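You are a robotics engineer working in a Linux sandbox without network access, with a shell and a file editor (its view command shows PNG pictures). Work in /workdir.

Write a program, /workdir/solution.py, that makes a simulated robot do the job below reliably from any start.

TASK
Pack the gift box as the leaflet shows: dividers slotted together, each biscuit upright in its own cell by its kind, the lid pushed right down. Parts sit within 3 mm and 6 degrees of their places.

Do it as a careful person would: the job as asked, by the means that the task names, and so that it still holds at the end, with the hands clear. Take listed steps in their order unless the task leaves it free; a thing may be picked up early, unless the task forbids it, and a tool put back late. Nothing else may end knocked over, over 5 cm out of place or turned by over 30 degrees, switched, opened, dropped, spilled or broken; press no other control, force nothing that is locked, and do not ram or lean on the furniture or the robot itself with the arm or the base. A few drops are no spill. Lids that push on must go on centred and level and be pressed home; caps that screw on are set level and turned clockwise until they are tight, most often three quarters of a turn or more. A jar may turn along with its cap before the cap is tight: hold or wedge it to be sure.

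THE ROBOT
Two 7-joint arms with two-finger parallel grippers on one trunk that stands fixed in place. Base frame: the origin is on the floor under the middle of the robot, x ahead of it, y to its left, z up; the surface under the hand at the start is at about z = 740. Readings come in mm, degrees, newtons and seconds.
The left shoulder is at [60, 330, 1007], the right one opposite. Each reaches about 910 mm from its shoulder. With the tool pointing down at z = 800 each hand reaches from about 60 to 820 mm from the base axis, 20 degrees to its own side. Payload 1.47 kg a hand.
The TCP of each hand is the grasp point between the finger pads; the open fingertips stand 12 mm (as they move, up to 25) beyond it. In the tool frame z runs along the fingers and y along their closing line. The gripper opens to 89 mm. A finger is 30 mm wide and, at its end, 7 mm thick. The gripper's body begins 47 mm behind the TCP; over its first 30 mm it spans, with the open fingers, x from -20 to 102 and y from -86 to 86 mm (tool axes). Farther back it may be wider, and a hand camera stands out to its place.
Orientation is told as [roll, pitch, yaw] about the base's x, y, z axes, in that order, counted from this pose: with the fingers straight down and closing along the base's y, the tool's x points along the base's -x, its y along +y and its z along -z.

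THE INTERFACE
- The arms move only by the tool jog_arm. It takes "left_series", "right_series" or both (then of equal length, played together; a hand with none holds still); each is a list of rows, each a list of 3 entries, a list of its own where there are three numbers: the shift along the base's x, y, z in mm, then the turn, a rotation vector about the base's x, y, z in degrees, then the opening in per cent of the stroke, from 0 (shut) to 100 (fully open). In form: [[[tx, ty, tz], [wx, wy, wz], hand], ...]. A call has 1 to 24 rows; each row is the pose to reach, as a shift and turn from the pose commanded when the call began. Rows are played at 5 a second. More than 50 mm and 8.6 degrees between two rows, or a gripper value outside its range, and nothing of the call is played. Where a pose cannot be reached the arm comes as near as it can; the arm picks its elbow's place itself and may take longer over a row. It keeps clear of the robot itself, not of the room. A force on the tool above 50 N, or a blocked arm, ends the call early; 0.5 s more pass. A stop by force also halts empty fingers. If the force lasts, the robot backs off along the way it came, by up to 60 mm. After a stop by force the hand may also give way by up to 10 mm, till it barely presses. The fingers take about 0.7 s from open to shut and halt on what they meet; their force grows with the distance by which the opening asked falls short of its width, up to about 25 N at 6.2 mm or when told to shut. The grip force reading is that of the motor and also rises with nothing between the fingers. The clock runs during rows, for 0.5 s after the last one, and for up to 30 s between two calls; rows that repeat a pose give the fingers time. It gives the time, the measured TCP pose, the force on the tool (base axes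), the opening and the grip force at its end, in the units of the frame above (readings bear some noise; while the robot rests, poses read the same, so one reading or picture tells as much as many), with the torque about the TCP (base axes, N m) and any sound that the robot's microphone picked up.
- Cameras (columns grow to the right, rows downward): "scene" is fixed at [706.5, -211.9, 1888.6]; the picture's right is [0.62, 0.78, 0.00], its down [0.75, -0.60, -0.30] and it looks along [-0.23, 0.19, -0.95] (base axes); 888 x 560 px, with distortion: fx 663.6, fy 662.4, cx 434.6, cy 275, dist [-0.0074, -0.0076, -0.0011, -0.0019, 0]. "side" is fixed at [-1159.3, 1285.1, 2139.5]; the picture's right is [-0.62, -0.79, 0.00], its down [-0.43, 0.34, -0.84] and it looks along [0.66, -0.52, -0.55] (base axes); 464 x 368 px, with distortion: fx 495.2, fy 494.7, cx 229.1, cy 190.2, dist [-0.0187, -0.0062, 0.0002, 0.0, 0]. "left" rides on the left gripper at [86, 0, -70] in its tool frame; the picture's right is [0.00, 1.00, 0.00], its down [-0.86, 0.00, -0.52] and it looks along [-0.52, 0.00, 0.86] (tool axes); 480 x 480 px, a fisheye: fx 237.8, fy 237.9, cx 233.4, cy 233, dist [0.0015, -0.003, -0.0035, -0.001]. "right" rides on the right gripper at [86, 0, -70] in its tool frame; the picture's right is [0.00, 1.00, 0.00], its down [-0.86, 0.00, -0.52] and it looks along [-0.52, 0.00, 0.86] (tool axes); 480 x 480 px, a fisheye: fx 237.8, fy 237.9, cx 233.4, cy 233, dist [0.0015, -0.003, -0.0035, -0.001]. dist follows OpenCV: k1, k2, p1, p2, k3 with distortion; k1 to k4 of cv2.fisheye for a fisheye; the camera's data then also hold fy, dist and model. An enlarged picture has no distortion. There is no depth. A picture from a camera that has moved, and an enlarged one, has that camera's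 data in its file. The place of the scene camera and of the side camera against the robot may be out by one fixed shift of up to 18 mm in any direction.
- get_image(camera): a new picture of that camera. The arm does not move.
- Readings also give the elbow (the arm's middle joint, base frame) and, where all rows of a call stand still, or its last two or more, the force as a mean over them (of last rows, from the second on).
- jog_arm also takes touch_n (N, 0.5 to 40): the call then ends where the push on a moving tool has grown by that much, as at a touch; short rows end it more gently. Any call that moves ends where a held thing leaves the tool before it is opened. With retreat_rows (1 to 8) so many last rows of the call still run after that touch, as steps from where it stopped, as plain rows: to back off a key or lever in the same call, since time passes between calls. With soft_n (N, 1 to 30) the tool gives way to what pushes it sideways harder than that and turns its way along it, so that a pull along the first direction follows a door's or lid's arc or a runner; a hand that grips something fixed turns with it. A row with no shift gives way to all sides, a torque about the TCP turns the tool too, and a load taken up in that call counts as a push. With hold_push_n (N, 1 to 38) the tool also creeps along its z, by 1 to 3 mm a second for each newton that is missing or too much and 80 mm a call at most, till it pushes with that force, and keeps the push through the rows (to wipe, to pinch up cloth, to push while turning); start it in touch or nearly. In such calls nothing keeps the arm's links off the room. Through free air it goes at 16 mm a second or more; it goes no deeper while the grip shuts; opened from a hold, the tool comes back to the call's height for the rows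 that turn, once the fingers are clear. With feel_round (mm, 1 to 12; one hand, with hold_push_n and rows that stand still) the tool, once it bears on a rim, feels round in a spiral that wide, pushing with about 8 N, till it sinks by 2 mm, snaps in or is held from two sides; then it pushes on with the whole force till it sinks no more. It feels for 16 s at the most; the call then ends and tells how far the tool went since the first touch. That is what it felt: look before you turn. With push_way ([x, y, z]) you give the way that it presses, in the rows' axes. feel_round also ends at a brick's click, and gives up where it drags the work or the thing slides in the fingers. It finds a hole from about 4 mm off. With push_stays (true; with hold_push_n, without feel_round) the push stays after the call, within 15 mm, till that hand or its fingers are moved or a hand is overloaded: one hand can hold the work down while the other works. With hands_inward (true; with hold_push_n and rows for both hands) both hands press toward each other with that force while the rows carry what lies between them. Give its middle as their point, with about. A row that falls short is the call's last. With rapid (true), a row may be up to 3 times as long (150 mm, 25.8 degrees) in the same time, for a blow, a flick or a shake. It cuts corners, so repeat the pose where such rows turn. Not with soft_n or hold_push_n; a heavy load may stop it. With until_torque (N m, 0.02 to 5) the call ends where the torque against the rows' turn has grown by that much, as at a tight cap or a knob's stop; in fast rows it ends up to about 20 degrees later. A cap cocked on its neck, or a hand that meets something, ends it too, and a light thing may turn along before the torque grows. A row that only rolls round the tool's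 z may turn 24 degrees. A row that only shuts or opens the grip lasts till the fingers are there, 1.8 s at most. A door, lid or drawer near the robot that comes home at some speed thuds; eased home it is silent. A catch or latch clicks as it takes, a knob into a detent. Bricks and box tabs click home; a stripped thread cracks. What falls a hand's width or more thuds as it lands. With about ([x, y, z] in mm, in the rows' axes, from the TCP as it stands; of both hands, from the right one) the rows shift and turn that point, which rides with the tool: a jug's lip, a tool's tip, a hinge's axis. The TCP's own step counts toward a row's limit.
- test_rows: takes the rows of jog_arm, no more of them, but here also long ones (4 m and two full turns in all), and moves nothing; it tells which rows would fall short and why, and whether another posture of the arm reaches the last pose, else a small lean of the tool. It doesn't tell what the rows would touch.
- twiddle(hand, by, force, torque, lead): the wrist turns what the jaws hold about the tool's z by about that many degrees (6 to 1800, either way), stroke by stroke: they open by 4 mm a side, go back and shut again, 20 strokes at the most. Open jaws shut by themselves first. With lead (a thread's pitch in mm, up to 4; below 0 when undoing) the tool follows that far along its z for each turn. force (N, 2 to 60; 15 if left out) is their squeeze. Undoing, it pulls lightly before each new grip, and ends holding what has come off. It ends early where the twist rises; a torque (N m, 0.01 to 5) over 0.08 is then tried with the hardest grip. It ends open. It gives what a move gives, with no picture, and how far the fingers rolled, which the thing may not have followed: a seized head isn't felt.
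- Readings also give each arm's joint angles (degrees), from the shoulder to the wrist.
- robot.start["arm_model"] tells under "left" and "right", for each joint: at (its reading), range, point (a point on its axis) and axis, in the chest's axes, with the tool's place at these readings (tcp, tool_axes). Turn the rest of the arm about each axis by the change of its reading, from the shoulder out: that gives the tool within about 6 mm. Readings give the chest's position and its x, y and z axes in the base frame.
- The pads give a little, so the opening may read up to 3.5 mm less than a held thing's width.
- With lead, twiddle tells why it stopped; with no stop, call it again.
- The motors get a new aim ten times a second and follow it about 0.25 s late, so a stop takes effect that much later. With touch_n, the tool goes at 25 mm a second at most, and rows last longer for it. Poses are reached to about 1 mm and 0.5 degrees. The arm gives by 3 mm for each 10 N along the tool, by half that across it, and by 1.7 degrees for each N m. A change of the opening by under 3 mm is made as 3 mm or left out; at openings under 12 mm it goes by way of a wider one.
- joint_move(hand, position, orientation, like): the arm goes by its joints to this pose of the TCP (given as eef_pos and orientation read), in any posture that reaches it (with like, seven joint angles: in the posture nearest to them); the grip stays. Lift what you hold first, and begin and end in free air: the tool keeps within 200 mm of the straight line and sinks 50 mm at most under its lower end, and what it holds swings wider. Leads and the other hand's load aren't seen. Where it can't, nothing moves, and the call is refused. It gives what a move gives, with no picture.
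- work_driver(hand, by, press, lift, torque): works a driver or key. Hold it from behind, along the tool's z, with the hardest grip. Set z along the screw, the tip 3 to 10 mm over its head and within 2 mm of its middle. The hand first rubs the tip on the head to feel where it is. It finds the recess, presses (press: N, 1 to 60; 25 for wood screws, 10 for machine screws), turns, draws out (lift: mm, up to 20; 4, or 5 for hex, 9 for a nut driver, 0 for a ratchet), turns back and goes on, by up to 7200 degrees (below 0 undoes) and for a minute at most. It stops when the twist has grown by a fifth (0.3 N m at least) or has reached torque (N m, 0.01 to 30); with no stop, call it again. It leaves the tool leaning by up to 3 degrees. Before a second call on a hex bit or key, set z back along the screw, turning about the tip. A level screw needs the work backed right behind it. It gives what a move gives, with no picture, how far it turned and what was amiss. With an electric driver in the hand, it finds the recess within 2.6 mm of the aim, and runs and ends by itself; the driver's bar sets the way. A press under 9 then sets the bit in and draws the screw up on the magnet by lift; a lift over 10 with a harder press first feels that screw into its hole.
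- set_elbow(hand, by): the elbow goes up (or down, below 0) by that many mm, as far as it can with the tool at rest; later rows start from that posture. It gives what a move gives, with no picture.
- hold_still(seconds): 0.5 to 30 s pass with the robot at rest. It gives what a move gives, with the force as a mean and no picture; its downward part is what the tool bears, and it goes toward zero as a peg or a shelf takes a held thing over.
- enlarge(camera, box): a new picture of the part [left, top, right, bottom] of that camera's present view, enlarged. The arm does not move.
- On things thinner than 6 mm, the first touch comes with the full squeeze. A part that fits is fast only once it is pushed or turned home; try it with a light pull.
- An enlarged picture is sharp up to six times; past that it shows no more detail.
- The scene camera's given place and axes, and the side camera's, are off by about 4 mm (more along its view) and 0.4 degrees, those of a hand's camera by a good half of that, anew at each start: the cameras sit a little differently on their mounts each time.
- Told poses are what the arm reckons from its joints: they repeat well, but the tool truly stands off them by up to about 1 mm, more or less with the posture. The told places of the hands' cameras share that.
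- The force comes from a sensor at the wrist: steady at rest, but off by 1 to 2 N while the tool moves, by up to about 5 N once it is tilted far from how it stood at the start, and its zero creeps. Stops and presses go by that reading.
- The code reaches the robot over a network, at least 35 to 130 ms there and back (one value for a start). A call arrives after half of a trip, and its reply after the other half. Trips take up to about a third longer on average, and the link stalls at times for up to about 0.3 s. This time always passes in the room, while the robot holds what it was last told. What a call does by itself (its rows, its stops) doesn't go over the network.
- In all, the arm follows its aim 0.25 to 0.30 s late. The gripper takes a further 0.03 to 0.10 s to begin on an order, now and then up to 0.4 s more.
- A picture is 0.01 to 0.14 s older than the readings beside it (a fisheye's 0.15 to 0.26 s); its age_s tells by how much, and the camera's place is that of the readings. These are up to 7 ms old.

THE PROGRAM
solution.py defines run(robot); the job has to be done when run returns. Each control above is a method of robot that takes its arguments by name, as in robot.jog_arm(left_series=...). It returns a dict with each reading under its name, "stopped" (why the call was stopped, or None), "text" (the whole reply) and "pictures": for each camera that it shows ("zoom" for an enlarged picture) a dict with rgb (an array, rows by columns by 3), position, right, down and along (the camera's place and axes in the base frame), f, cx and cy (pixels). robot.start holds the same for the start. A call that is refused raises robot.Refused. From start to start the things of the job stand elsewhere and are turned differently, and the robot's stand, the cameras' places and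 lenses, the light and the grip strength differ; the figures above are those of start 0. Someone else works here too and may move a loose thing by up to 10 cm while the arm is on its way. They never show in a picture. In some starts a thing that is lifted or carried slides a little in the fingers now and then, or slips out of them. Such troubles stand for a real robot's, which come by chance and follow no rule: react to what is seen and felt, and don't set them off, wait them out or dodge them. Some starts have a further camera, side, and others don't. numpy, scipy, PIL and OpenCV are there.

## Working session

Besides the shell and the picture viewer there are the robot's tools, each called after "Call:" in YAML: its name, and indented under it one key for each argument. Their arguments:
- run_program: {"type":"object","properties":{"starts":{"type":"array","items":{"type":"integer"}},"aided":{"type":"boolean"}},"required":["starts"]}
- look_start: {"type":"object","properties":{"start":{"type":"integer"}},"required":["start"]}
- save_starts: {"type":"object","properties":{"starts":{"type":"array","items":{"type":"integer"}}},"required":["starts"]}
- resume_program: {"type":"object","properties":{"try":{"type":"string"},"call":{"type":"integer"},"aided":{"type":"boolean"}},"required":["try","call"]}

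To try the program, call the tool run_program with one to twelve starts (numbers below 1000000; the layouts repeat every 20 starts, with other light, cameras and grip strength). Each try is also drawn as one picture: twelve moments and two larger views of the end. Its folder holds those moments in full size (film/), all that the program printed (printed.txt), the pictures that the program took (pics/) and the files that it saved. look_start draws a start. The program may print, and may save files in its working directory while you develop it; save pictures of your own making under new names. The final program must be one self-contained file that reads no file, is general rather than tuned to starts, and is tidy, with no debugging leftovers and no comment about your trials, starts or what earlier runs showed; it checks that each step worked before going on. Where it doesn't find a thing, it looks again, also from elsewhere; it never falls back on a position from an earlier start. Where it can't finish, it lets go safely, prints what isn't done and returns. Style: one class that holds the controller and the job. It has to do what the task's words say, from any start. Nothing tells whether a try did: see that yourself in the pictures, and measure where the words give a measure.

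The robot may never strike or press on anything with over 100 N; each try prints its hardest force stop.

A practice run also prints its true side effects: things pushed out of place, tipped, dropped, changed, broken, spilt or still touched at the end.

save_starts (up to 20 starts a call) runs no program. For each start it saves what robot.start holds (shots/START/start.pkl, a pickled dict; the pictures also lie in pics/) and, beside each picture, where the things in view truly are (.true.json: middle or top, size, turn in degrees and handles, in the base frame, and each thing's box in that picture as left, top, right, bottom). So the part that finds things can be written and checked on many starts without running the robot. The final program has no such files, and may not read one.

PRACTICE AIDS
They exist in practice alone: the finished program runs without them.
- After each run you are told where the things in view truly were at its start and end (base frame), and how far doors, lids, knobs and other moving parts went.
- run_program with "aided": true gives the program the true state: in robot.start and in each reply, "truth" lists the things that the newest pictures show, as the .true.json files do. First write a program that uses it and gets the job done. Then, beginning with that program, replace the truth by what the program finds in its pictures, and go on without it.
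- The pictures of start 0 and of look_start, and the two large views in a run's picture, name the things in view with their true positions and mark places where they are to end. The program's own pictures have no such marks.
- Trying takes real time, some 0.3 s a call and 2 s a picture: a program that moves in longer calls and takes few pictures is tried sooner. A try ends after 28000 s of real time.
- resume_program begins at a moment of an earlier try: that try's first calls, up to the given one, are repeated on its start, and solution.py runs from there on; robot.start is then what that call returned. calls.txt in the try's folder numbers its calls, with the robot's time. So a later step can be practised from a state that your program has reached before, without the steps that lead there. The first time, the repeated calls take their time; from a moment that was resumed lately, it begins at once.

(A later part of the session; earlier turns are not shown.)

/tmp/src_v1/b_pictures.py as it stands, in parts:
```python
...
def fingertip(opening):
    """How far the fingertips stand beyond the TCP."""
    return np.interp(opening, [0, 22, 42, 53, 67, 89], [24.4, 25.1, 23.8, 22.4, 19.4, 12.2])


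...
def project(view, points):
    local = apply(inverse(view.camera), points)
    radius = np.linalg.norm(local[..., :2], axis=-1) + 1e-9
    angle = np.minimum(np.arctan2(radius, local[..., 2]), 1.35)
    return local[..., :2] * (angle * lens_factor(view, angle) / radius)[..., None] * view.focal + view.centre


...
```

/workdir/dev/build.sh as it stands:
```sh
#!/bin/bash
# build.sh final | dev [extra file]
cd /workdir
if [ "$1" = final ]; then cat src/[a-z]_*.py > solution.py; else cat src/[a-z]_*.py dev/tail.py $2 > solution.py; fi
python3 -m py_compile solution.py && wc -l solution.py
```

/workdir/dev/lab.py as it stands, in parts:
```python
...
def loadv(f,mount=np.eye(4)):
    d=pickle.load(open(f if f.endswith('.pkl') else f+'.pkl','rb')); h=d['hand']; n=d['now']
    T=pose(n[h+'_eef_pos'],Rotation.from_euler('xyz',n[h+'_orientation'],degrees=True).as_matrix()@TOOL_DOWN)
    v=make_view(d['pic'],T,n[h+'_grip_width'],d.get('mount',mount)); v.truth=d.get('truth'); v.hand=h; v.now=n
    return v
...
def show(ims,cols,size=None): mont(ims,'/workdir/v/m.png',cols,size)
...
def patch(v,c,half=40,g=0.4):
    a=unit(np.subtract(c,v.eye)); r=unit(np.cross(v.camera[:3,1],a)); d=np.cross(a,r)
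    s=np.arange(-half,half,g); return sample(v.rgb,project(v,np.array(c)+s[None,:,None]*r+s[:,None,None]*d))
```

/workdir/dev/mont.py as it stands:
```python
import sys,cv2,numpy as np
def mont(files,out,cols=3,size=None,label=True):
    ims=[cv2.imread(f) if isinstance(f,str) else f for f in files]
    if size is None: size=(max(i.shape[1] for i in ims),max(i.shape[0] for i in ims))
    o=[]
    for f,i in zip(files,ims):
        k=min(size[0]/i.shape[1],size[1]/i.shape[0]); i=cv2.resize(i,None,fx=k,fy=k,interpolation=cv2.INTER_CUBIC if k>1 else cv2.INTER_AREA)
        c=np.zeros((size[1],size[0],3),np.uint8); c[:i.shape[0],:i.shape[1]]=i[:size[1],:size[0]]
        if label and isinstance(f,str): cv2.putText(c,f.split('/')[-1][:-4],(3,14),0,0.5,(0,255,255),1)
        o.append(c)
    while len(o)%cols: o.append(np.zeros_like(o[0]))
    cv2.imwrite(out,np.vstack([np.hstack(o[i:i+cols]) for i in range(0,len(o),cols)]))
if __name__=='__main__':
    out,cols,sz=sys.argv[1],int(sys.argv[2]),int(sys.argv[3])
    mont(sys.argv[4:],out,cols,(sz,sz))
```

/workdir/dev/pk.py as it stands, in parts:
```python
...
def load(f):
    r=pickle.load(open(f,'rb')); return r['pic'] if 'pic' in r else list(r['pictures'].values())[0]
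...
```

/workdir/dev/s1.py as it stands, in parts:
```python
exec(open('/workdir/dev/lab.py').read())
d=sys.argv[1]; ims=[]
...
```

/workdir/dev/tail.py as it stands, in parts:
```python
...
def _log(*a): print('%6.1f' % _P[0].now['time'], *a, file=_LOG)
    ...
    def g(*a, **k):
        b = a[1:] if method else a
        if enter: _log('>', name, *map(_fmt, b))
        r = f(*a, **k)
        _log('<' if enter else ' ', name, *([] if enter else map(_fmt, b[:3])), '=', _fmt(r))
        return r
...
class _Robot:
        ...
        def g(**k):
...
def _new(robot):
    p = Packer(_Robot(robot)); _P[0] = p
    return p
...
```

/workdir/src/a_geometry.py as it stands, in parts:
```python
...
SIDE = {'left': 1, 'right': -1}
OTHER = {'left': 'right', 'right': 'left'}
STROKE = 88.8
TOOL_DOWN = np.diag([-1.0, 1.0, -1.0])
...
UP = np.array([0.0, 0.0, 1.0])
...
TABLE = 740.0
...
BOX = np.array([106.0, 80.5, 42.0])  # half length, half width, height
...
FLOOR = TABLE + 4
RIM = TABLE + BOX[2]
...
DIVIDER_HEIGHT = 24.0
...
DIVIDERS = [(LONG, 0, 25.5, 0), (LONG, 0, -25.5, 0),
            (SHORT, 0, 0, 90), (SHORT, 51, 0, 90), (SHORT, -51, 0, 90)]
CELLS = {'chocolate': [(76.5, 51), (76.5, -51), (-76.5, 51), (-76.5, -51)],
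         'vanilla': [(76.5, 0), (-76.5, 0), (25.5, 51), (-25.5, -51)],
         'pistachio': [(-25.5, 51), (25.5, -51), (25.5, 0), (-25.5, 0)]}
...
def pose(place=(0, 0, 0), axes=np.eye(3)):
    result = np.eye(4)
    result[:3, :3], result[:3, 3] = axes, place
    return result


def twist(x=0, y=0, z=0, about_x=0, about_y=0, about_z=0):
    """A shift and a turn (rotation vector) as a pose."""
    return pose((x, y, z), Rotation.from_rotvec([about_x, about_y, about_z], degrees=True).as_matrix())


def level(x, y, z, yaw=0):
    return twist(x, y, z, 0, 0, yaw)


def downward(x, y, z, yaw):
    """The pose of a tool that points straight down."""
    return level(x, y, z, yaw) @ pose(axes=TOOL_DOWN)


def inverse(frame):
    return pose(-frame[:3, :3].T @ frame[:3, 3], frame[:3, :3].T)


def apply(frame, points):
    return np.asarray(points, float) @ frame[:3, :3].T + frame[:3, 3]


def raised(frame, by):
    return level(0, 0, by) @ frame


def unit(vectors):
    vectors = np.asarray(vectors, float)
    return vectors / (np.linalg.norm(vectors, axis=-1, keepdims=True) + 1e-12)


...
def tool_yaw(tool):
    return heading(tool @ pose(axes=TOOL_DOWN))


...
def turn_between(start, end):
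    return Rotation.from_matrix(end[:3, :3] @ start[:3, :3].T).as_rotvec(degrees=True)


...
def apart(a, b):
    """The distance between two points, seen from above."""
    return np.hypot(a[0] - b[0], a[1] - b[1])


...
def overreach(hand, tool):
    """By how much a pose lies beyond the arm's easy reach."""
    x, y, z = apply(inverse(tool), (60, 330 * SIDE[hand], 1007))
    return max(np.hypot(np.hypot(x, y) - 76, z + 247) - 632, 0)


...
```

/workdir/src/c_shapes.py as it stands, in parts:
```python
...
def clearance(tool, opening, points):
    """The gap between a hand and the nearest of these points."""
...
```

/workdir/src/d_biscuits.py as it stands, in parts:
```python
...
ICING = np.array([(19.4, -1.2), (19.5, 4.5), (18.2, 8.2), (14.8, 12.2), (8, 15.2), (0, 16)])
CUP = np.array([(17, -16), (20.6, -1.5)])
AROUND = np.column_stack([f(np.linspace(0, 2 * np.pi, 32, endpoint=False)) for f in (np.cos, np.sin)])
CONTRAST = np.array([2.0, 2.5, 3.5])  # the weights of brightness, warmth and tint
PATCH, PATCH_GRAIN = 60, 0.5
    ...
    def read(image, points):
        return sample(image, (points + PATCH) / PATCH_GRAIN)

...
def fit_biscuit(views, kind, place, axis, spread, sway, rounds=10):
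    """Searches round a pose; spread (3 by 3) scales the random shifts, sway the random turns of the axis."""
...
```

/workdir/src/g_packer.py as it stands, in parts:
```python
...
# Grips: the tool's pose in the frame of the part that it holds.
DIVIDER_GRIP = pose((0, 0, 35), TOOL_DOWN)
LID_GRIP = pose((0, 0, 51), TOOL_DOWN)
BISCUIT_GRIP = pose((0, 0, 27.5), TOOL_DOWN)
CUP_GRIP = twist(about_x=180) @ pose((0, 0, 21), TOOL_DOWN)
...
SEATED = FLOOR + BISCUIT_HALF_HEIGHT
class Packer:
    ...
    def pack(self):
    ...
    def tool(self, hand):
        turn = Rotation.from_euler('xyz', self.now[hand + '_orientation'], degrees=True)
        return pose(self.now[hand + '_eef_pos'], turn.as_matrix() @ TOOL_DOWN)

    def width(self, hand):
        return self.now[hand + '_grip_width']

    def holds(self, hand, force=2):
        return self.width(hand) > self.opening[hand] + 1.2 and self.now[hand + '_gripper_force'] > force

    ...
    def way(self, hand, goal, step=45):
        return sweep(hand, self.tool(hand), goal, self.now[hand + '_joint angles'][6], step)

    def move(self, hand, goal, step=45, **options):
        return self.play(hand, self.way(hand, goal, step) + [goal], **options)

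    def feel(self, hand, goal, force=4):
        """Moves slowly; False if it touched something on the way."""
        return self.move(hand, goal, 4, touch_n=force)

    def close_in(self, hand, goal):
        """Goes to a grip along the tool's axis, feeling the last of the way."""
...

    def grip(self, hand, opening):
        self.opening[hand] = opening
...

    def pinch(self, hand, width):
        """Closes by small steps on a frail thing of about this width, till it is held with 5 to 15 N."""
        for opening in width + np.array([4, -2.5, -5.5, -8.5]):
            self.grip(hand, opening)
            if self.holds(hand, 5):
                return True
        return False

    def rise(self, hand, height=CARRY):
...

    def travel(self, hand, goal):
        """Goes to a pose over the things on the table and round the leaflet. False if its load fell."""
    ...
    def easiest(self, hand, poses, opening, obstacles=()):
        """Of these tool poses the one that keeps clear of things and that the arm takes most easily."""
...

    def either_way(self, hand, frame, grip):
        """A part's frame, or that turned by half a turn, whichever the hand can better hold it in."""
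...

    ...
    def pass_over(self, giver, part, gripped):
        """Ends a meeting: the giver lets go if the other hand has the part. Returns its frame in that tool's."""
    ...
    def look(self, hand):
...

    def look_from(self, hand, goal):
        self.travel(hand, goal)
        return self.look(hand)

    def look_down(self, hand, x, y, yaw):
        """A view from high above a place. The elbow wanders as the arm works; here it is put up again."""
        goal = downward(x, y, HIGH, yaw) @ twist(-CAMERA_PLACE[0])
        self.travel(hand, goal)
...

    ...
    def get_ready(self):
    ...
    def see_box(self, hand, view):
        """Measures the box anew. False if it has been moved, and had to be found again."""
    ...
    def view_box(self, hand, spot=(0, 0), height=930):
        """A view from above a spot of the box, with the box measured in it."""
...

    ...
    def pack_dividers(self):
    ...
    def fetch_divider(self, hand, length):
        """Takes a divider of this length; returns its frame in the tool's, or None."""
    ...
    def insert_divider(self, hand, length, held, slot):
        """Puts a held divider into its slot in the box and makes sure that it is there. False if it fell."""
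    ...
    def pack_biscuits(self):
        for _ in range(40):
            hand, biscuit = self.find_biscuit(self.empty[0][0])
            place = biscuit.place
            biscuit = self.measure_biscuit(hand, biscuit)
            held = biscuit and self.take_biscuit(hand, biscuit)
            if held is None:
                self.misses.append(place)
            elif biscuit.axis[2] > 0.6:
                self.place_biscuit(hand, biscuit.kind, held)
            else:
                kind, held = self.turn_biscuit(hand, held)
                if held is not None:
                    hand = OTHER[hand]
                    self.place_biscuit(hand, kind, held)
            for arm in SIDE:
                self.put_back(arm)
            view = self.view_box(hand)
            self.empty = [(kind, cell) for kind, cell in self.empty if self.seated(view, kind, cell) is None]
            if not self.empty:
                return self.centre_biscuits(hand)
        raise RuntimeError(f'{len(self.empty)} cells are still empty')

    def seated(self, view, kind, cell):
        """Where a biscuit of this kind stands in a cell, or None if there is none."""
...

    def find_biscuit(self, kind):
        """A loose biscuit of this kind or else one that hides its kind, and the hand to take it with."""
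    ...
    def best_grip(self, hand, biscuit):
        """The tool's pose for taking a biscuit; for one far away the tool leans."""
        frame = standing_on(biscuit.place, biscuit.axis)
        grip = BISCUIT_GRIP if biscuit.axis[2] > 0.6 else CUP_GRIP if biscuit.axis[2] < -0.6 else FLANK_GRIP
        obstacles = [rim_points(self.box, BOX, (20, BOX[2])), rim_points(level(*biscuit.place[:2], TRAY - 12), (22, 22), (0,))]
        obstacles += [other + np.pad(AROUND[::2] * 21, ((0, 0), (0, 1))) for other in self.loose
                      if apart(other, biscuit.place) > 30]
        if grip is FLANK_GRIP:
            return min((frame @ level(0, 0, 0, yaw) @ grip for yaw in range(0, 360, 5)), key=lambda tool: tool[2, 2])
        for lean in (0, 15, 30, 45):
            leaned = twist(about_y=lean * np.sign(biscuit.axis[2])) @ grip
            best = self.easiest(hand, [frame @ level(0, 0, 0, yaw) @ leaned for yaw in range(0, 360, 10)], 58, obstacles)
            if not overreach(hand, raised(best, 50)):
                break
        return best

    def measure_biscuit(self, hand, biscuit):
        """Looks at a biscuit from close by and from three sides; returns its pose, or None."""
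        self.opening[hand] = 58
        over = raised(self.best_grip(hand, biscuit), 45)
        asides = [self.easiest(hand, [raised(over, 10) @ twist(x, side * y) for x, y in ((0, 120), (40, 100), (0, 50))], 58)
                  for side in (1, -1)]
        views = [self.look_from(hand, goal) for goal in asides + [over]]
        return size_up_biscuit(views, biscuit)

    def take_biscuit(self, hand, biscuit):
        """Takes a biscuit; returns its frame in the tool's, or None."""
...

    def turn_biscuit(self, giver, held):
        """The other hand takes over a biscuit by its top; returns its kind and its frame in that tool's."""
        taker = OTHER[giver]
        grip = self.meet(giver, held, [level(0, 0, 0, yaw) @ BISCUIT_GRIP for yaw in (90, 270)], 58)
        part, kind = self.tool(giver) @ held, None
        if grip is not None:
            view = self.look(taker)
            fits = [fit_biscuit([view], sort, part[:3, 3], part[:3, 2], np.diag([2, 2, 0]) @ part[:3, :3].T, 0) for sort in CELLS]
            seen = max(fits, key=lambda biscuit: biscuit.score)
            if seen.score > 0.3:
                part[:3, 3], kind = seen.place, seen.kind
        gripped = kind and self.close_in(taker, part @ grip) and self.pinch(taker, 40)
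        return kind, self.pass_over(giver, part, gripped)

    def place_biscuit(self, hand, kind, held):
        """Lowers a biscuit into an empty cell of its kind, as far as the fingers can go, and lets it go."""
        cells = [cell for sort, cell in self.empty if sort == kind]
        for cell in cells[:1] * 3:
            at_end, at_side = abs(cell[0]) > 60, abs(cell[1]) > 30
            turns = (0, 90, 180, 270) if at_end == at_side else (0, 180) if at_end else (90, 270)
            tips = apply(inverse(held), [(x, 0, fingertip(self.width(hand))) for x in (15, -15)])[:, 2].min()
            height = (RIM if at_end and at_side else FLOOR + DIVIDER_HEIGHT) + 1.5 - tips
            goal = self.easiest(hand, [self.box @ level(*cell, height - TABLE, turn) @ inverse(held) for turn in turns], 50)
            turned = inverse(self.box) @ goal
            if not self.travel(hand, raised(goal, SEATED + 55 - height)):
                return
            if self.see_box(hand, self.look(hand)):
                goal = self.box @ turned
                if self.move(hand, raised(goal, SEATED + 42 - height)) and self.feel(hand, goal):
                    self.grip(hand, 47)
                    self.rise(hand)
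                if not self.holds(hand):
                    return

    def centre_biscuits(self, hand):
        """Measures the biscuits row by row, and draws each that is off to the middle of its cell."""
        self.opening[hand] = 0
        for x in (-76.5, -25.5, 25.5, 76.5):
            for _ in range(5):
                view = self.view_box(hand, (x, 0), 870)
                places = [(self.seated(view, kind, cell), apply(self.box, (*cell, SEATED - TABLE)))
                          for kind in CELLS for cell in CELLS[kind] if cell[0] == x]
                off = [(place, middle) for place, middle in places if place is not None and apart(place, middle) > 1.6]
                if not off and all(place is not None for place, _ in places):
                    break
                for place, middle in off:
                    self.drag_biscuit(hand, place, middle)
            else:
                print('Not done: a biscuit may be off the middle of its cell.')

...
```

View /workdir/v/m.png

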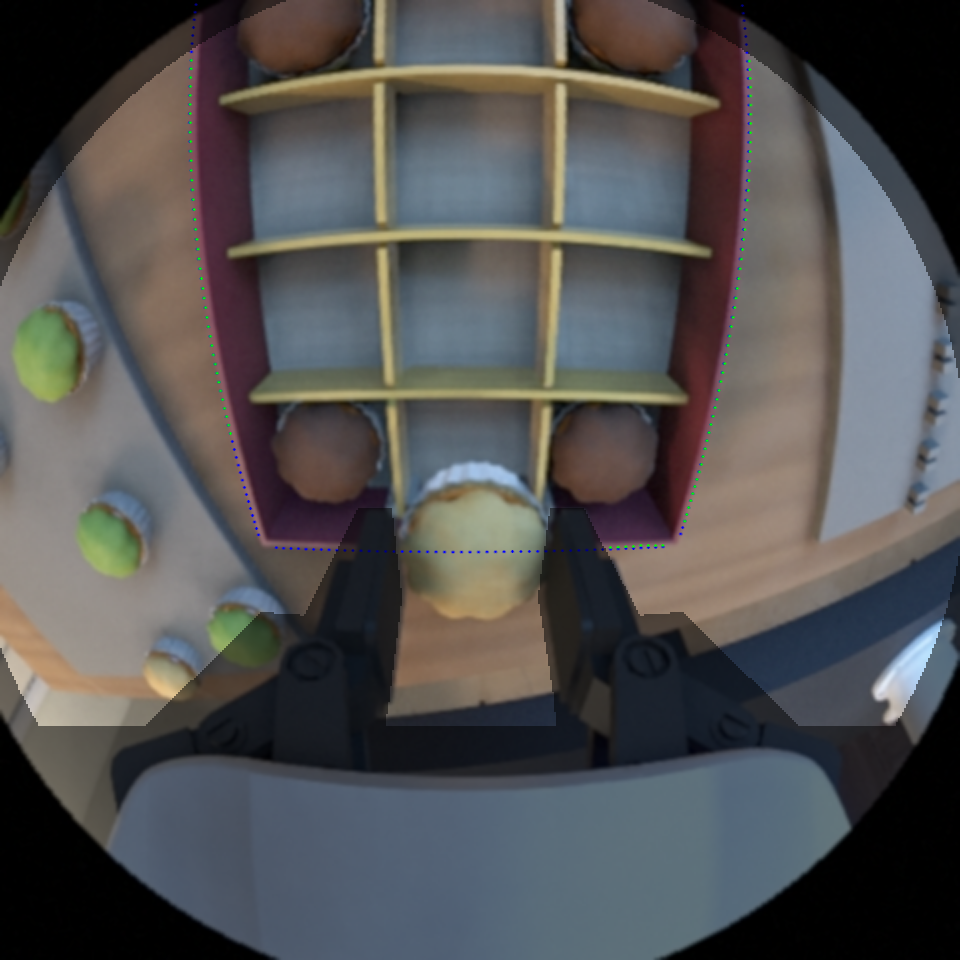

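```bash
cd /workdir; tail -22 runs/021_start56/log.txt | cut -c1-250; sed -n '/ 497\.\| 50[0-9]\.\| 51[0-9]\./p' runs/021_start46/log.txt | cut -c1-200 | head -60
```

```text
1598.7   fit_biscuit [v276] pistachio [567.   41.8 760. ] = B(pistachio [561.9  54.2 760. ] t0 s-0.07)
1598.7 > find_biscuit vanilla
1602.4   look v277 call 1175 left T(470.7 386.0 1060.6|89.8 t0.1) w 34.4 J3 -16
1602.4   seek_biscuits v277 = [[chocolate [733.6 177.8 768. ]] [None [229.6 195.8 768. ]] [pistachio [403.6 211.8 768. ]] [pistachio [651.6 219.8 768. ]] [pistachio [575.6 225.8 768. ]] [None [703.6 251.8 768. ]] [pistachio [477.6 255.8 768. ]] [None
1602.4   fit_biscuit [v277] None [703.6 251.8 768. ] = B(None [719.3 242.2 758.6] t180 s0.06)
1602.4   fit_biscuit [v277] None [229.6 195.8 768. ] = B(None [225.3 209.  769.1] t180 s-0.06)
1602.4   fit_biscuit [v277] vanilla [827.6 359.8 768. ] = B(vanilla [820.7 356.3 771. ] t0 s0.45)
1602.4 < find_biscuit = [left B(vanilla [820.7 356.3 771. ] t0 s0.45)]
1602.4 > measure_biscuit left B(vanilla [820.7 356.3 771. ] t0 s0.45)
1607.1   look v278 call 1177 left T(789.8 315.6 852.0|150.5 t15.0) w 58.4 J3 -17
1607.1   call 1178 left [829.5, 388.6, 852.7] [-0.2, 15.0, 150.8] F [0.0, 0.1, 0.0] M [-0.02, -0.01, -0.03] w 58.4  left hand out of reach, approached as far as the arm can: row 3 (row 3: the arm is stretch
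1608.8   call 1179 left [827.4, 387.8, 871.0] [-0.1, 15.0, 150.8] F [0.5, 0.3, -0.1] M [-0.04, 0.05, -0.05] w 58.4  left hand out of reach, approached as far as the arm can: row 2 (row 2: the arm is stretch
1610.0 > lift_elbow left T(827.4 387.8 871.0|150.8 t15.0)
1611.1 < lift_elbow = True
1611.1   call 1181 left [828.0, 389.8, 868.9] [-0.1, 15.1, 150.8] F [0.4, 0.2, 0.0] M [-0.04, 0.04, -0.05] w 58.4  left hand out of reach, approached as far as the arm can: row 1 (row 1: the arm is stretch
1612.0   call 1182 left [825.8, 389.0, 890.0] [-0.2, 15.2, 150.8] F [0.2, 0.2, 0.3] M [-0.03, 0.03, -0.04] w 58.4  left hand out of reach, approached as far as the arm can: row 2 (row 2: the arm is stretch
1613.0 > lift_elbow left T(825.8 389.0 890.0|150.8 t15.2)
1614.1 < lift_elbow = True
1614.1   call 1184 left [826.7, 392.1, 880.4] [-0.1, 15.1, 150.9] F [0.5, 0.2, 0.1] M [-0.03, 0.07, -0.05] w 58.4  left hand out of reach, approached as far as the arm can: row 1 (row 1: the arm is stretch
1615.2   call 1185 left [824.6, 392.6, 892.8] [-0.2, 15.2, 150.9] F [0.4, 0.0, 0.0] M [-0.01, 0.05, -0.05] w 58.4  left hand out of reach, approached as far as the arm can: row 1 (row 1: the arm is stretch
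1616.2 > lift_elbow left T(824.6 392.6 892.8|150.9 t15.2)
1617.2 < lift_elbow = True
 500.4 < lift_elbow = True
 500.4   look v93 call 352 left T(642.7 474.2 1059.7|60.1 t0.1) w 46.4 J3 8
 500.4   seek_biscuits v93 = [[vanilla [770.4 194.8 768. ]] [chocolate [740.4 200.8 768. ]] [chocolate [754.4 238.8 768. ]] [chocolate [848.4 250.8 768. ]] [None [904.4 308.8 768. ]] [None [736.4 314.
 500.4   fit_biscuit [v93] None [736.4 314.8 768. ] = B(None [751.4 301.9 755.8] t180 s0.15)
 500.4   fit_biscuit [v93] None [904.4 308.8 768. ] = B(None [883.4 298.8 769.1] t180 s0.08)
 504.0   look v94 call 354 left T(310.8 500.5 1059.9|110.0 t0.2) w 46.4 J3 -1
 504.0   seek_biscuits v94 = [[None [ 97.7 283.4 768. ]] [None [131.7 315.4 768. ]] [None [135.7 339.4 768. ]] [None [131.7 361.4 768. ]] [None [203.7 373.4 768. ]] [None [ 51.7 393.4 768. ]] [None [ 
 504.0   fit_biscuit [v94] None [285.7 447.4 768. ] = B(None [282.6 448.3 736.1] t180 s0.06)
 504.0   fit_biscuit [v94] None [203.7 373.4 768. ] = B(None [223.1 380.4 779.8] t180 s0.11)
 507.6 > lift_elbow left T(500.0 206.0 1060.0|90.0 t0.0)
 509.1 < lift_elbow = True
 509.1   look v95 call 357 left T(500.0 206.3 1060.1|90.0 t0.3) w 46.4 J3 3
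 509.1   seek_biscuits v95 = [[pistachio [533.1 -23.1 768. ]] [chocolate [579.1 -17.1 768. ]] [vanilla [753.1   0.9 768. ]] [None [233.1   6.9 768. ]] [vanilla [427.1  28.9 768. ]] [None [473.1  32.9 
 509.1   fit_biscuit [v95] None [527.1  34.9 768. ] = B(None [528.1  38.8 791.7] t180 s0.42)
 509.1   fit_biscuit [v95] None [473.1  32.9 768. ] = B(None [482.2  38.  795.4] t180 s0.41)
 509.1   fit_biscuit [v95] None [393.1 142.9 768. ] = B(None [400.2 140.  782.2] t180 s0.69)
 509.1   fit_biscuit [v95] None [647.1 138.9 768. ] = B(None [641.5 137.5 772.2] t180 s0.61)
 509.1   fit_biscuit [v95] None [233.1   6.9 768. ] = B(None [248.6  -1.4 759.7] t180 s0.14)
 509.1   fit_biscuit [v95] None [729.1 300.9 768. ] = B(None [750.9 300.1 754.3] t180 s0.12)
 509.1 < find_biscuit = [left B(None [396.6 152.9 780.9] t180 s0.77)]
 509.1 > measure_biscuit left B(None [396.6 152.9 780.9] t180 s0.77)
 512.8   look v96 call 359 left T(347.2 161.0 856.8|80.8 t0.3) w 58.3 J3 6
 514.3   look v97 call 361 left T(446.4 144.7 856.6|80.3 t0.2) w 58.3 J3 4
 515.6   look v98 call 363 left T(396.1 153.1 847.5|80.3 t0.1) w 58.3 J3 5
 515.6   fit_biscuit [v96 v97 v98] None [396.6 152.9 780.9] = B(None [391.8 140.2 757.6] t180 s0.83)
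 515.6   fit_biscuit [v96 v97 v98] None [391.8 140.2 757.6] = B(None [392.1 140.5 758.2] t174 s0.81)
 515.6 < measure_biscuit = B(None [391.8 140.2 757.6] t180 s0.83)
 515.6 > take_biscuit left B(None [391.8 140.2 757.6] t180 s0.83)
 518.6   call 366 left [392.0, 140.5, 778.8] [0.0, 0.0, 80.4] F [0.0, 0.0, 0.3] M [0.0, 0.01, 0.0] w 58.3 
 570.1   look v104 call 396 left T(310.9 500.9 1060.2|109.7 t0.2) w 57.6 J3 -14
```

```bash
cd /workdir; cat > /tmp/a.py <<'E'
exec(open('/workdir/dev/lab.py').read())
vs=[loadv(f'/workdir/runs/021_start46/v{n}') for n in (96,97,98)]
c=np.array([391.8,140.2,757.6])
for k in CELLS:
    b=fit_biscuit(vs,k,c,-UP,np.eye(3)*1,0,4); print(k,b)
ims=[np.clip(patch(v,c,40,0.25)[:,:,::-1],0,255).astype(np.uint8) for v in vs]
vs=[loadv(f'/workdir/runs/021_start46/v{n}') for n in (106,107,108)]
c=np.array([647,138,757.6])
for k in CELLS:
    b=fit_biscuit(vs,k,c,-UP,np.eye(3)*1,0,4); print(k,b)
ims+=[np.clip(patch(v,c,40,0.25)[:,:,::-1],0,255).astype(np.uint8) for v in vs]
show(ims,3)
E
python3 /tmp/a.py
```

```text
chocolate namespace(kind='chocolate', place=array([391.85, 140.19, 757.76]), axis=array([ 0.,  0., -1.]), score=np.float64(0.8112443809675803))
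vanilla namespace(kind='vanilla', place=array([391.84, 140.19, 757.76]), axis=array([ 0.,  0., -1.]), score=np.float64(0.8107811421695653))
pistachio namespace(kind='pistachio', place=array([391.85, 140.19, 757.76]), axis=array([ 0.,  0., -1.]), score=np.float64(0.8112443809675803))
chocolate namespace(kind='chocolate', place=array([647.98, 137.75, 758.44]), axis=array([ 0.,  0., -1.]), score=np.float64(0.7945918795502568))
vanilla namespace(kind='vanilla', place=array([648.  , 137.71, 758.45]), axis=array([ 0.,  0., -1.]), score=np.float64(0.7939353562197019))
pistachio namespace(kind='pistachio', place=array([647.98, 137.75, 758.44]), axis=array([ 0.,  0., -1.]), score=np.float64(0.7945918795502568))
```

View /workdir/v/m.png

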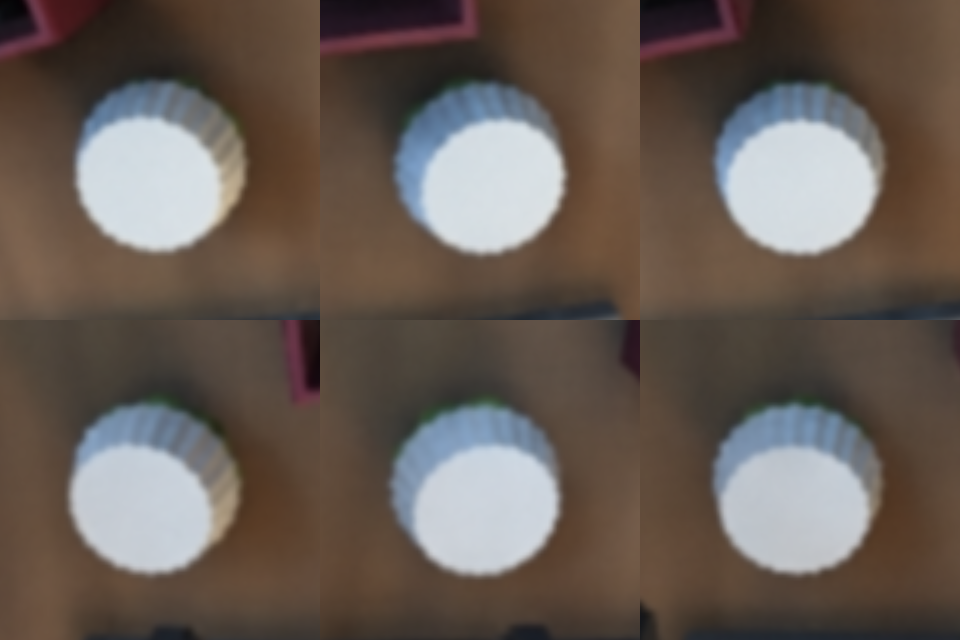

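```bash
cd /workdir; cp -r src /tmp/src_v2; python3 - <<'E'
import re
p='src/g_packer.py'; s=open(p).read()
def rep(a,b):
    global s
    assert s.count(a)==1,(s.count(a),a)
    s=s.replace(a,b)
rep("DIVIDER_GRIP = pose((0, 0, 35), TOOL_DOWN)","DIVIDER_GRIP = pose((0, 0, 29), TOOL_DOWN)")
rep("BISCUIT_GRIP = pose((0, 0, 27.5), TOOL_DOWN)","BISCUIT_GRIP = pose((0, 0, 21), TOOL_DOWN)")
rep("""    def look_from(self, hand, goal):
        self.travel(hand, goal)
""","""    def look_from(self, hand, goal):
        \"\"\"A view from this pose, or from as near it as the arm's reach and the leaflet allow.\"\"\"
        for _ in range(15):
            if overreach(hand, goal) or clearance(goal, 60, self.leaflet) < 20:
                goal = level(*unit(((60, 330 * SIDE[hand], 0) - goal[:3, 3]) * (1, 1, 0)) * 10) @ goal
        self.travel(hand, goal)
""")
rep("""        asides = [self.easiest(hand, [raised(over, 10) @ twist(x, side * y) for x, y in ((0, 120), (40, 100), (0, 50))], 58)
                  for side in (1, -1)]
        views = [self.look_from(hand, goal) for goal in asides + [over]]
""","""        views = [self.look_from(hand, over @ twist(*aside)) for aside in ((0, 90, -10), (0, -90, -10), (0, 0, 0))]
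""")
rep("""        for _ in range(40):
            hand, biscuit = self.find_biscuit(self.empty[0][0])
            place = biscuit.place
            biscuit = self.measure_biscuit(hand, biscuit)
            held = biscuit and self.take_biscuit(hand, biscuit)
            if held is None:
                self.misses.append(place)
            elif biscuit.axis[2] > 0.6:
                self.place_biscuit(hand, biscuit.kind, held)
            else:
                kind, held = self.turn_biscuit(hand, held)
                if held is not None:
                    hand = OTHER[hand]
                    self.place_biscuit(hand, kind, held)
""","""        for _ in range(18):
            kind, cell = self.empty[0]
            hand, biscuit = self.find_biscuit(kind)
            place = biscuit.place
            biscuit = self.measure_biscuit(hand, biscuit)
            held = biscuit and self.take_biscuit(hand, biscuit)
            if held is not None and biscuit.axis[2] < 0.6:
                hand, held = OTHER[hand], self.turn_biscuit(hand, held, kind)
            if held is None:
                self.misses.append(place)
            else:
                self.place_biscuit(hand, cell, held)
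""")
rep('''    def turn_biscuit(self, giver, held):
        """The other hand takes over a biscuit by its top; returns its kind and its frame in that tool's."""''','''    def turn_biscuit(self, giver, held, kind):
        """The other hand takes over a biscuit by its top, if it is of this kind; returns its frame in that tool's."""''')
rep("""        part, kind = self.tool(giver) @ held, None
""","""        part, gripped = self.tool(giver) @ held, False
""")
rep("""            if seen.score > 0.3:
                part[:3, 3], kind = seen.place, seen.kind
        gripped = kind and self.close_in(taker, part @ grip) and self.pinch(taker, 40)
        return kind, self.pass_over(giver, part, gripped)
""","""            if seen.score > 0.3 and seen.kind == kind:
                part[:3, 3] = seen.place
                gripped = self.close_in(taker, part @ grip) and self.pinch(taker, 40)
        return self.pass_over(giver, part, gripped)
""")
a=s.index("    def place_biscuit"); b=s.index("    def centre_biscuits")
s=s[:a]+'''    def place_biscuit(self, hand, cell, held):
        """Lowers a biscuit into a cell, as far as the fingers can go, and lets it go."""
        at_end, at_side = abs(cell[0]) > 60, abs(cell[1]) > 30
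        turns = (0, 90, 180, 270) if at_end == at_side else (0, 180) if at_end else (90, 270)
        tips = apply(inverse(held), [(x, 0, fingertip(self.width(hand))) for x in (15, -15)])[:, 2].min()
        height = (RIM if at_end and at_side else FLOOR + DIVIDER_HEIGHT) + 1.5 - tips
        for _ in range(3):
            goal = self.easiest(hand, [self.box @ level(*cell, height - TABLE, turn) @ inverse(held) for turn in turns], 50)
            turned = inverse(self.box) @ goal
            if not self.travel(hand, raised(goal, SEATED + 55 - height)):
                return
            view = self.look(hand)
            cv2.fillConvexPoly(view.free, cv2.convexHull(np.int32(project(view, apply(view.tool @ held, SKIN * 1.15)))), 0)
            if self.see_box(hand, view):
                goal = self.box @ turned
                if self.holds(hand) and self.move(hand, raised(goal, SEATED + 46 - height)) and self.feel(hand, goal):
                    self.grip(hand, 47)
                self.rise(hand)
                return

'''+s[b:]
rep("for opening in width + np.array([4, -2.5, -5.5, -8.5]):","for opening in width + np.array([3, -2, -5, -8]):")
rep("if not overreach(hand, raised(best, 50)):","if not overreach(hand, raised(best, 70)):")
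open(p,'w').write(s)
p='src/d_biscuits.py'; s=open(p).read()
rep("CONTRAST = np","SKIN = np.array([(*way * radius, height) for radius, height in (*ICING, *CUP) for way in AROUND[::2]])\nCONTRAST = np")
open(p,'w').write(s)
E
cat > dev/x_drops.py <<'E'


_BOXES = [(531,58),(475,105),(475,91),(484,-52),(452,55),(512,45),(503,29),(506,16),(430,90),(572,84),(581,-1),(535,14),(485,6),(423,53),(553,107),(537,-21),(538,48),(485,-59),(477,-34),(506,102)]
def _layout(p):
    c = [t['centre'] for t in p.now['truth'] if t['name'] == 'gift box'][0]
    return int(np.argmin([apart(c, b) for b in _BOXES]))
def _drop_on_way(p, hand, goal, share, step=45):
    start = p.tool(hand); poses = p.way(hand, goal, step)[:23]; poses.append(poses[-1])
    k = int(round(share * (len(poses) - 2)))
    rows = [[(g[:3, 3] - start[:3, 3]).tolist(), turn_between(start, g).tolist(), 100 * (p.opening[hand] if i < k else p.width(hand) + 7) / STROKE] for i, g in enumerate(poses)]
    p.opening[hand] = p.width(hand) + 7
    p.now = p.robot.jog_arm(**{hand + '_series': rows})
def _truth(p): return p.robot.pic.get('truth') or []
def _round(p, hand, c, tag):
    p.opening[hand] = 50
    yaw = 90 * SIDE[hand]
    ns = []
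    for dx, dy, z in ((0, 0, 110), (90, 0, 110), (-90, 0, 110), (0, 70, 100)):
        v = p.look_from(hand, downward(c[0], c[1], c[2] + z, yaw) @ twist(-70 + dy, dx)); ns.append(v.n)
    _log('DATA', tag, ns)
def _moved(before, after, word):
    best = None
    for t in after:
        if word in t['name']:
            d = min([np.linalg.norm(np.subtract(t['centre'], b['centre'])) + abs(t['tilt'] - b['tilt']) for b in before if b['name'] == t['name']] or [0])
            if best is None or d > best[0]: best = (d, t)
    return best
def run(robot):
    p = _new(robot); n = _layout(p); rnd = np.random.default_rng(n)
    _log('LAYOUT', n)
    try:
        if n in (15, 17, 2, 10): return p.pack()
        p.get_ready()
        if n in (7, 8, 11, 13):
            todo = DIVIDERS
            if n in (11, 13):
                for length, x, y, turn in DIVIDERS[:2]:
                    p.insert_divider('right', length, p.fetch_divider('right', length), level(x, y, 4, turn))
                todo = DIVIDERS[2:]
            shares = {7: (0.4, -1, 0.7, 0.1, -1), 8: (-1, 0.9, -1, 0.5, 0.2), 11: (1, -1, 0.8), 13: (0.85, 0.3, 1)}[n]
            for (length, x, y, turn), share in zip(todo, shares):
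                try: held = p.fetch_divider('right', length)
                except RuntimeError: continue
                if held is None: continue
                p.look('right'); before = _truth(p); src = p.source
                if share < 0:
                    p.move('right', raised(src, 15)); _drop_on_way(p, 'right', raised(src, 60), 0.6, 25)
                else:
                    goal = p.either_way('right', p.box @ level(x, y, 4, turn), inverse(held))
                    _drop_on_way(p, 'right', raised(goal, BOX[2] + 16) @ inverse(held), share)
                c = p.tool('right')[:3, 3] if share > 0.6 or share < 0 else (src[:3, 3] + p.tool('right')[:3, 3]) / 2
                v = p.look_down('right', c[0], c[1], -90)
                m = _moved(before, _truth(p), 'divider'); _log('DROP', v.n, m)
                _round(p, 'right', m[1]['centre'], 'divider %d' % length)
            return
        p.pack_dividers()
        for k in range(9):
            kind, cell = p.empty[0]
            hand, b = p.find_biscuit(kind); b = p.measure_biscuit(hand, b); held = b and p.take_biscuit(hand, b)
            if held is None: continue
            if k < (4 if n in (0, 1) else 3):
                p.place_biscuit(hand, cell, held); v = p.view_box(hand); p.seated(v, kind, cell); p.empty.pop(0); continue
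            p.empty.pop(0)
            spot = apply(p.box, (rnd.uniform(-80, 80), rnd.uniform(-50, 50), 0))
            goal = downward(spot[0], spot[1], 836, tool_yaw(p.tool(hand)) + rnd.uniform(-40, 40))
            if k % 2:
                p.travel(hand, goal); p.look(hand); before = _truth(p); _drop_on_way(p, hand, raised(goal, 50), 0.5, 25)
            else:
                p.travel(hand, level(0, 140, 0) @ goal); p.look(hand); before = _truth(p); _drop_on_way(p, hand, level(0, -30, 0) @ goal, 0.6)
            v = p.view_box(hand)
            m = _moved(before, _truth(p), 'biscuit'); _log('DROP', v.n, kind, m)
            _round(p, hand, m[1]['centre'] if m[0] > 10 else spot + (0, 0, 25), 'biscuit ' + kind)
    except Exception: _tb.print_exc(); _log(_tb.format_exc())
E
sed -i "s/return np.isfinite//" dev/tail.py; dev/build.sh dev dev/x_drops.py; python3 -c "
import pickle;d=pickle.load(open('/workdir/shots/0/start.pkl','rb'));print(d.keys())"
```

```text
1324 solution.py
dict_keys(['stopped', 'text', 'time', 'left_eef_pos', 'left_orientation', 'left_force', 'left_moment', 'left_grip_width', 'left_gripper_force', 'left_joint angles', 'left_elbow', 'right_eef_pos', 'right_orientation', 'right_force', 'right_moment', 'right_grip_width', 'right_gripper_force', 'right_joint angles', 'right_elbow', 'chest position', 'chest axes', 'pictures', 'arm_model'])
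```

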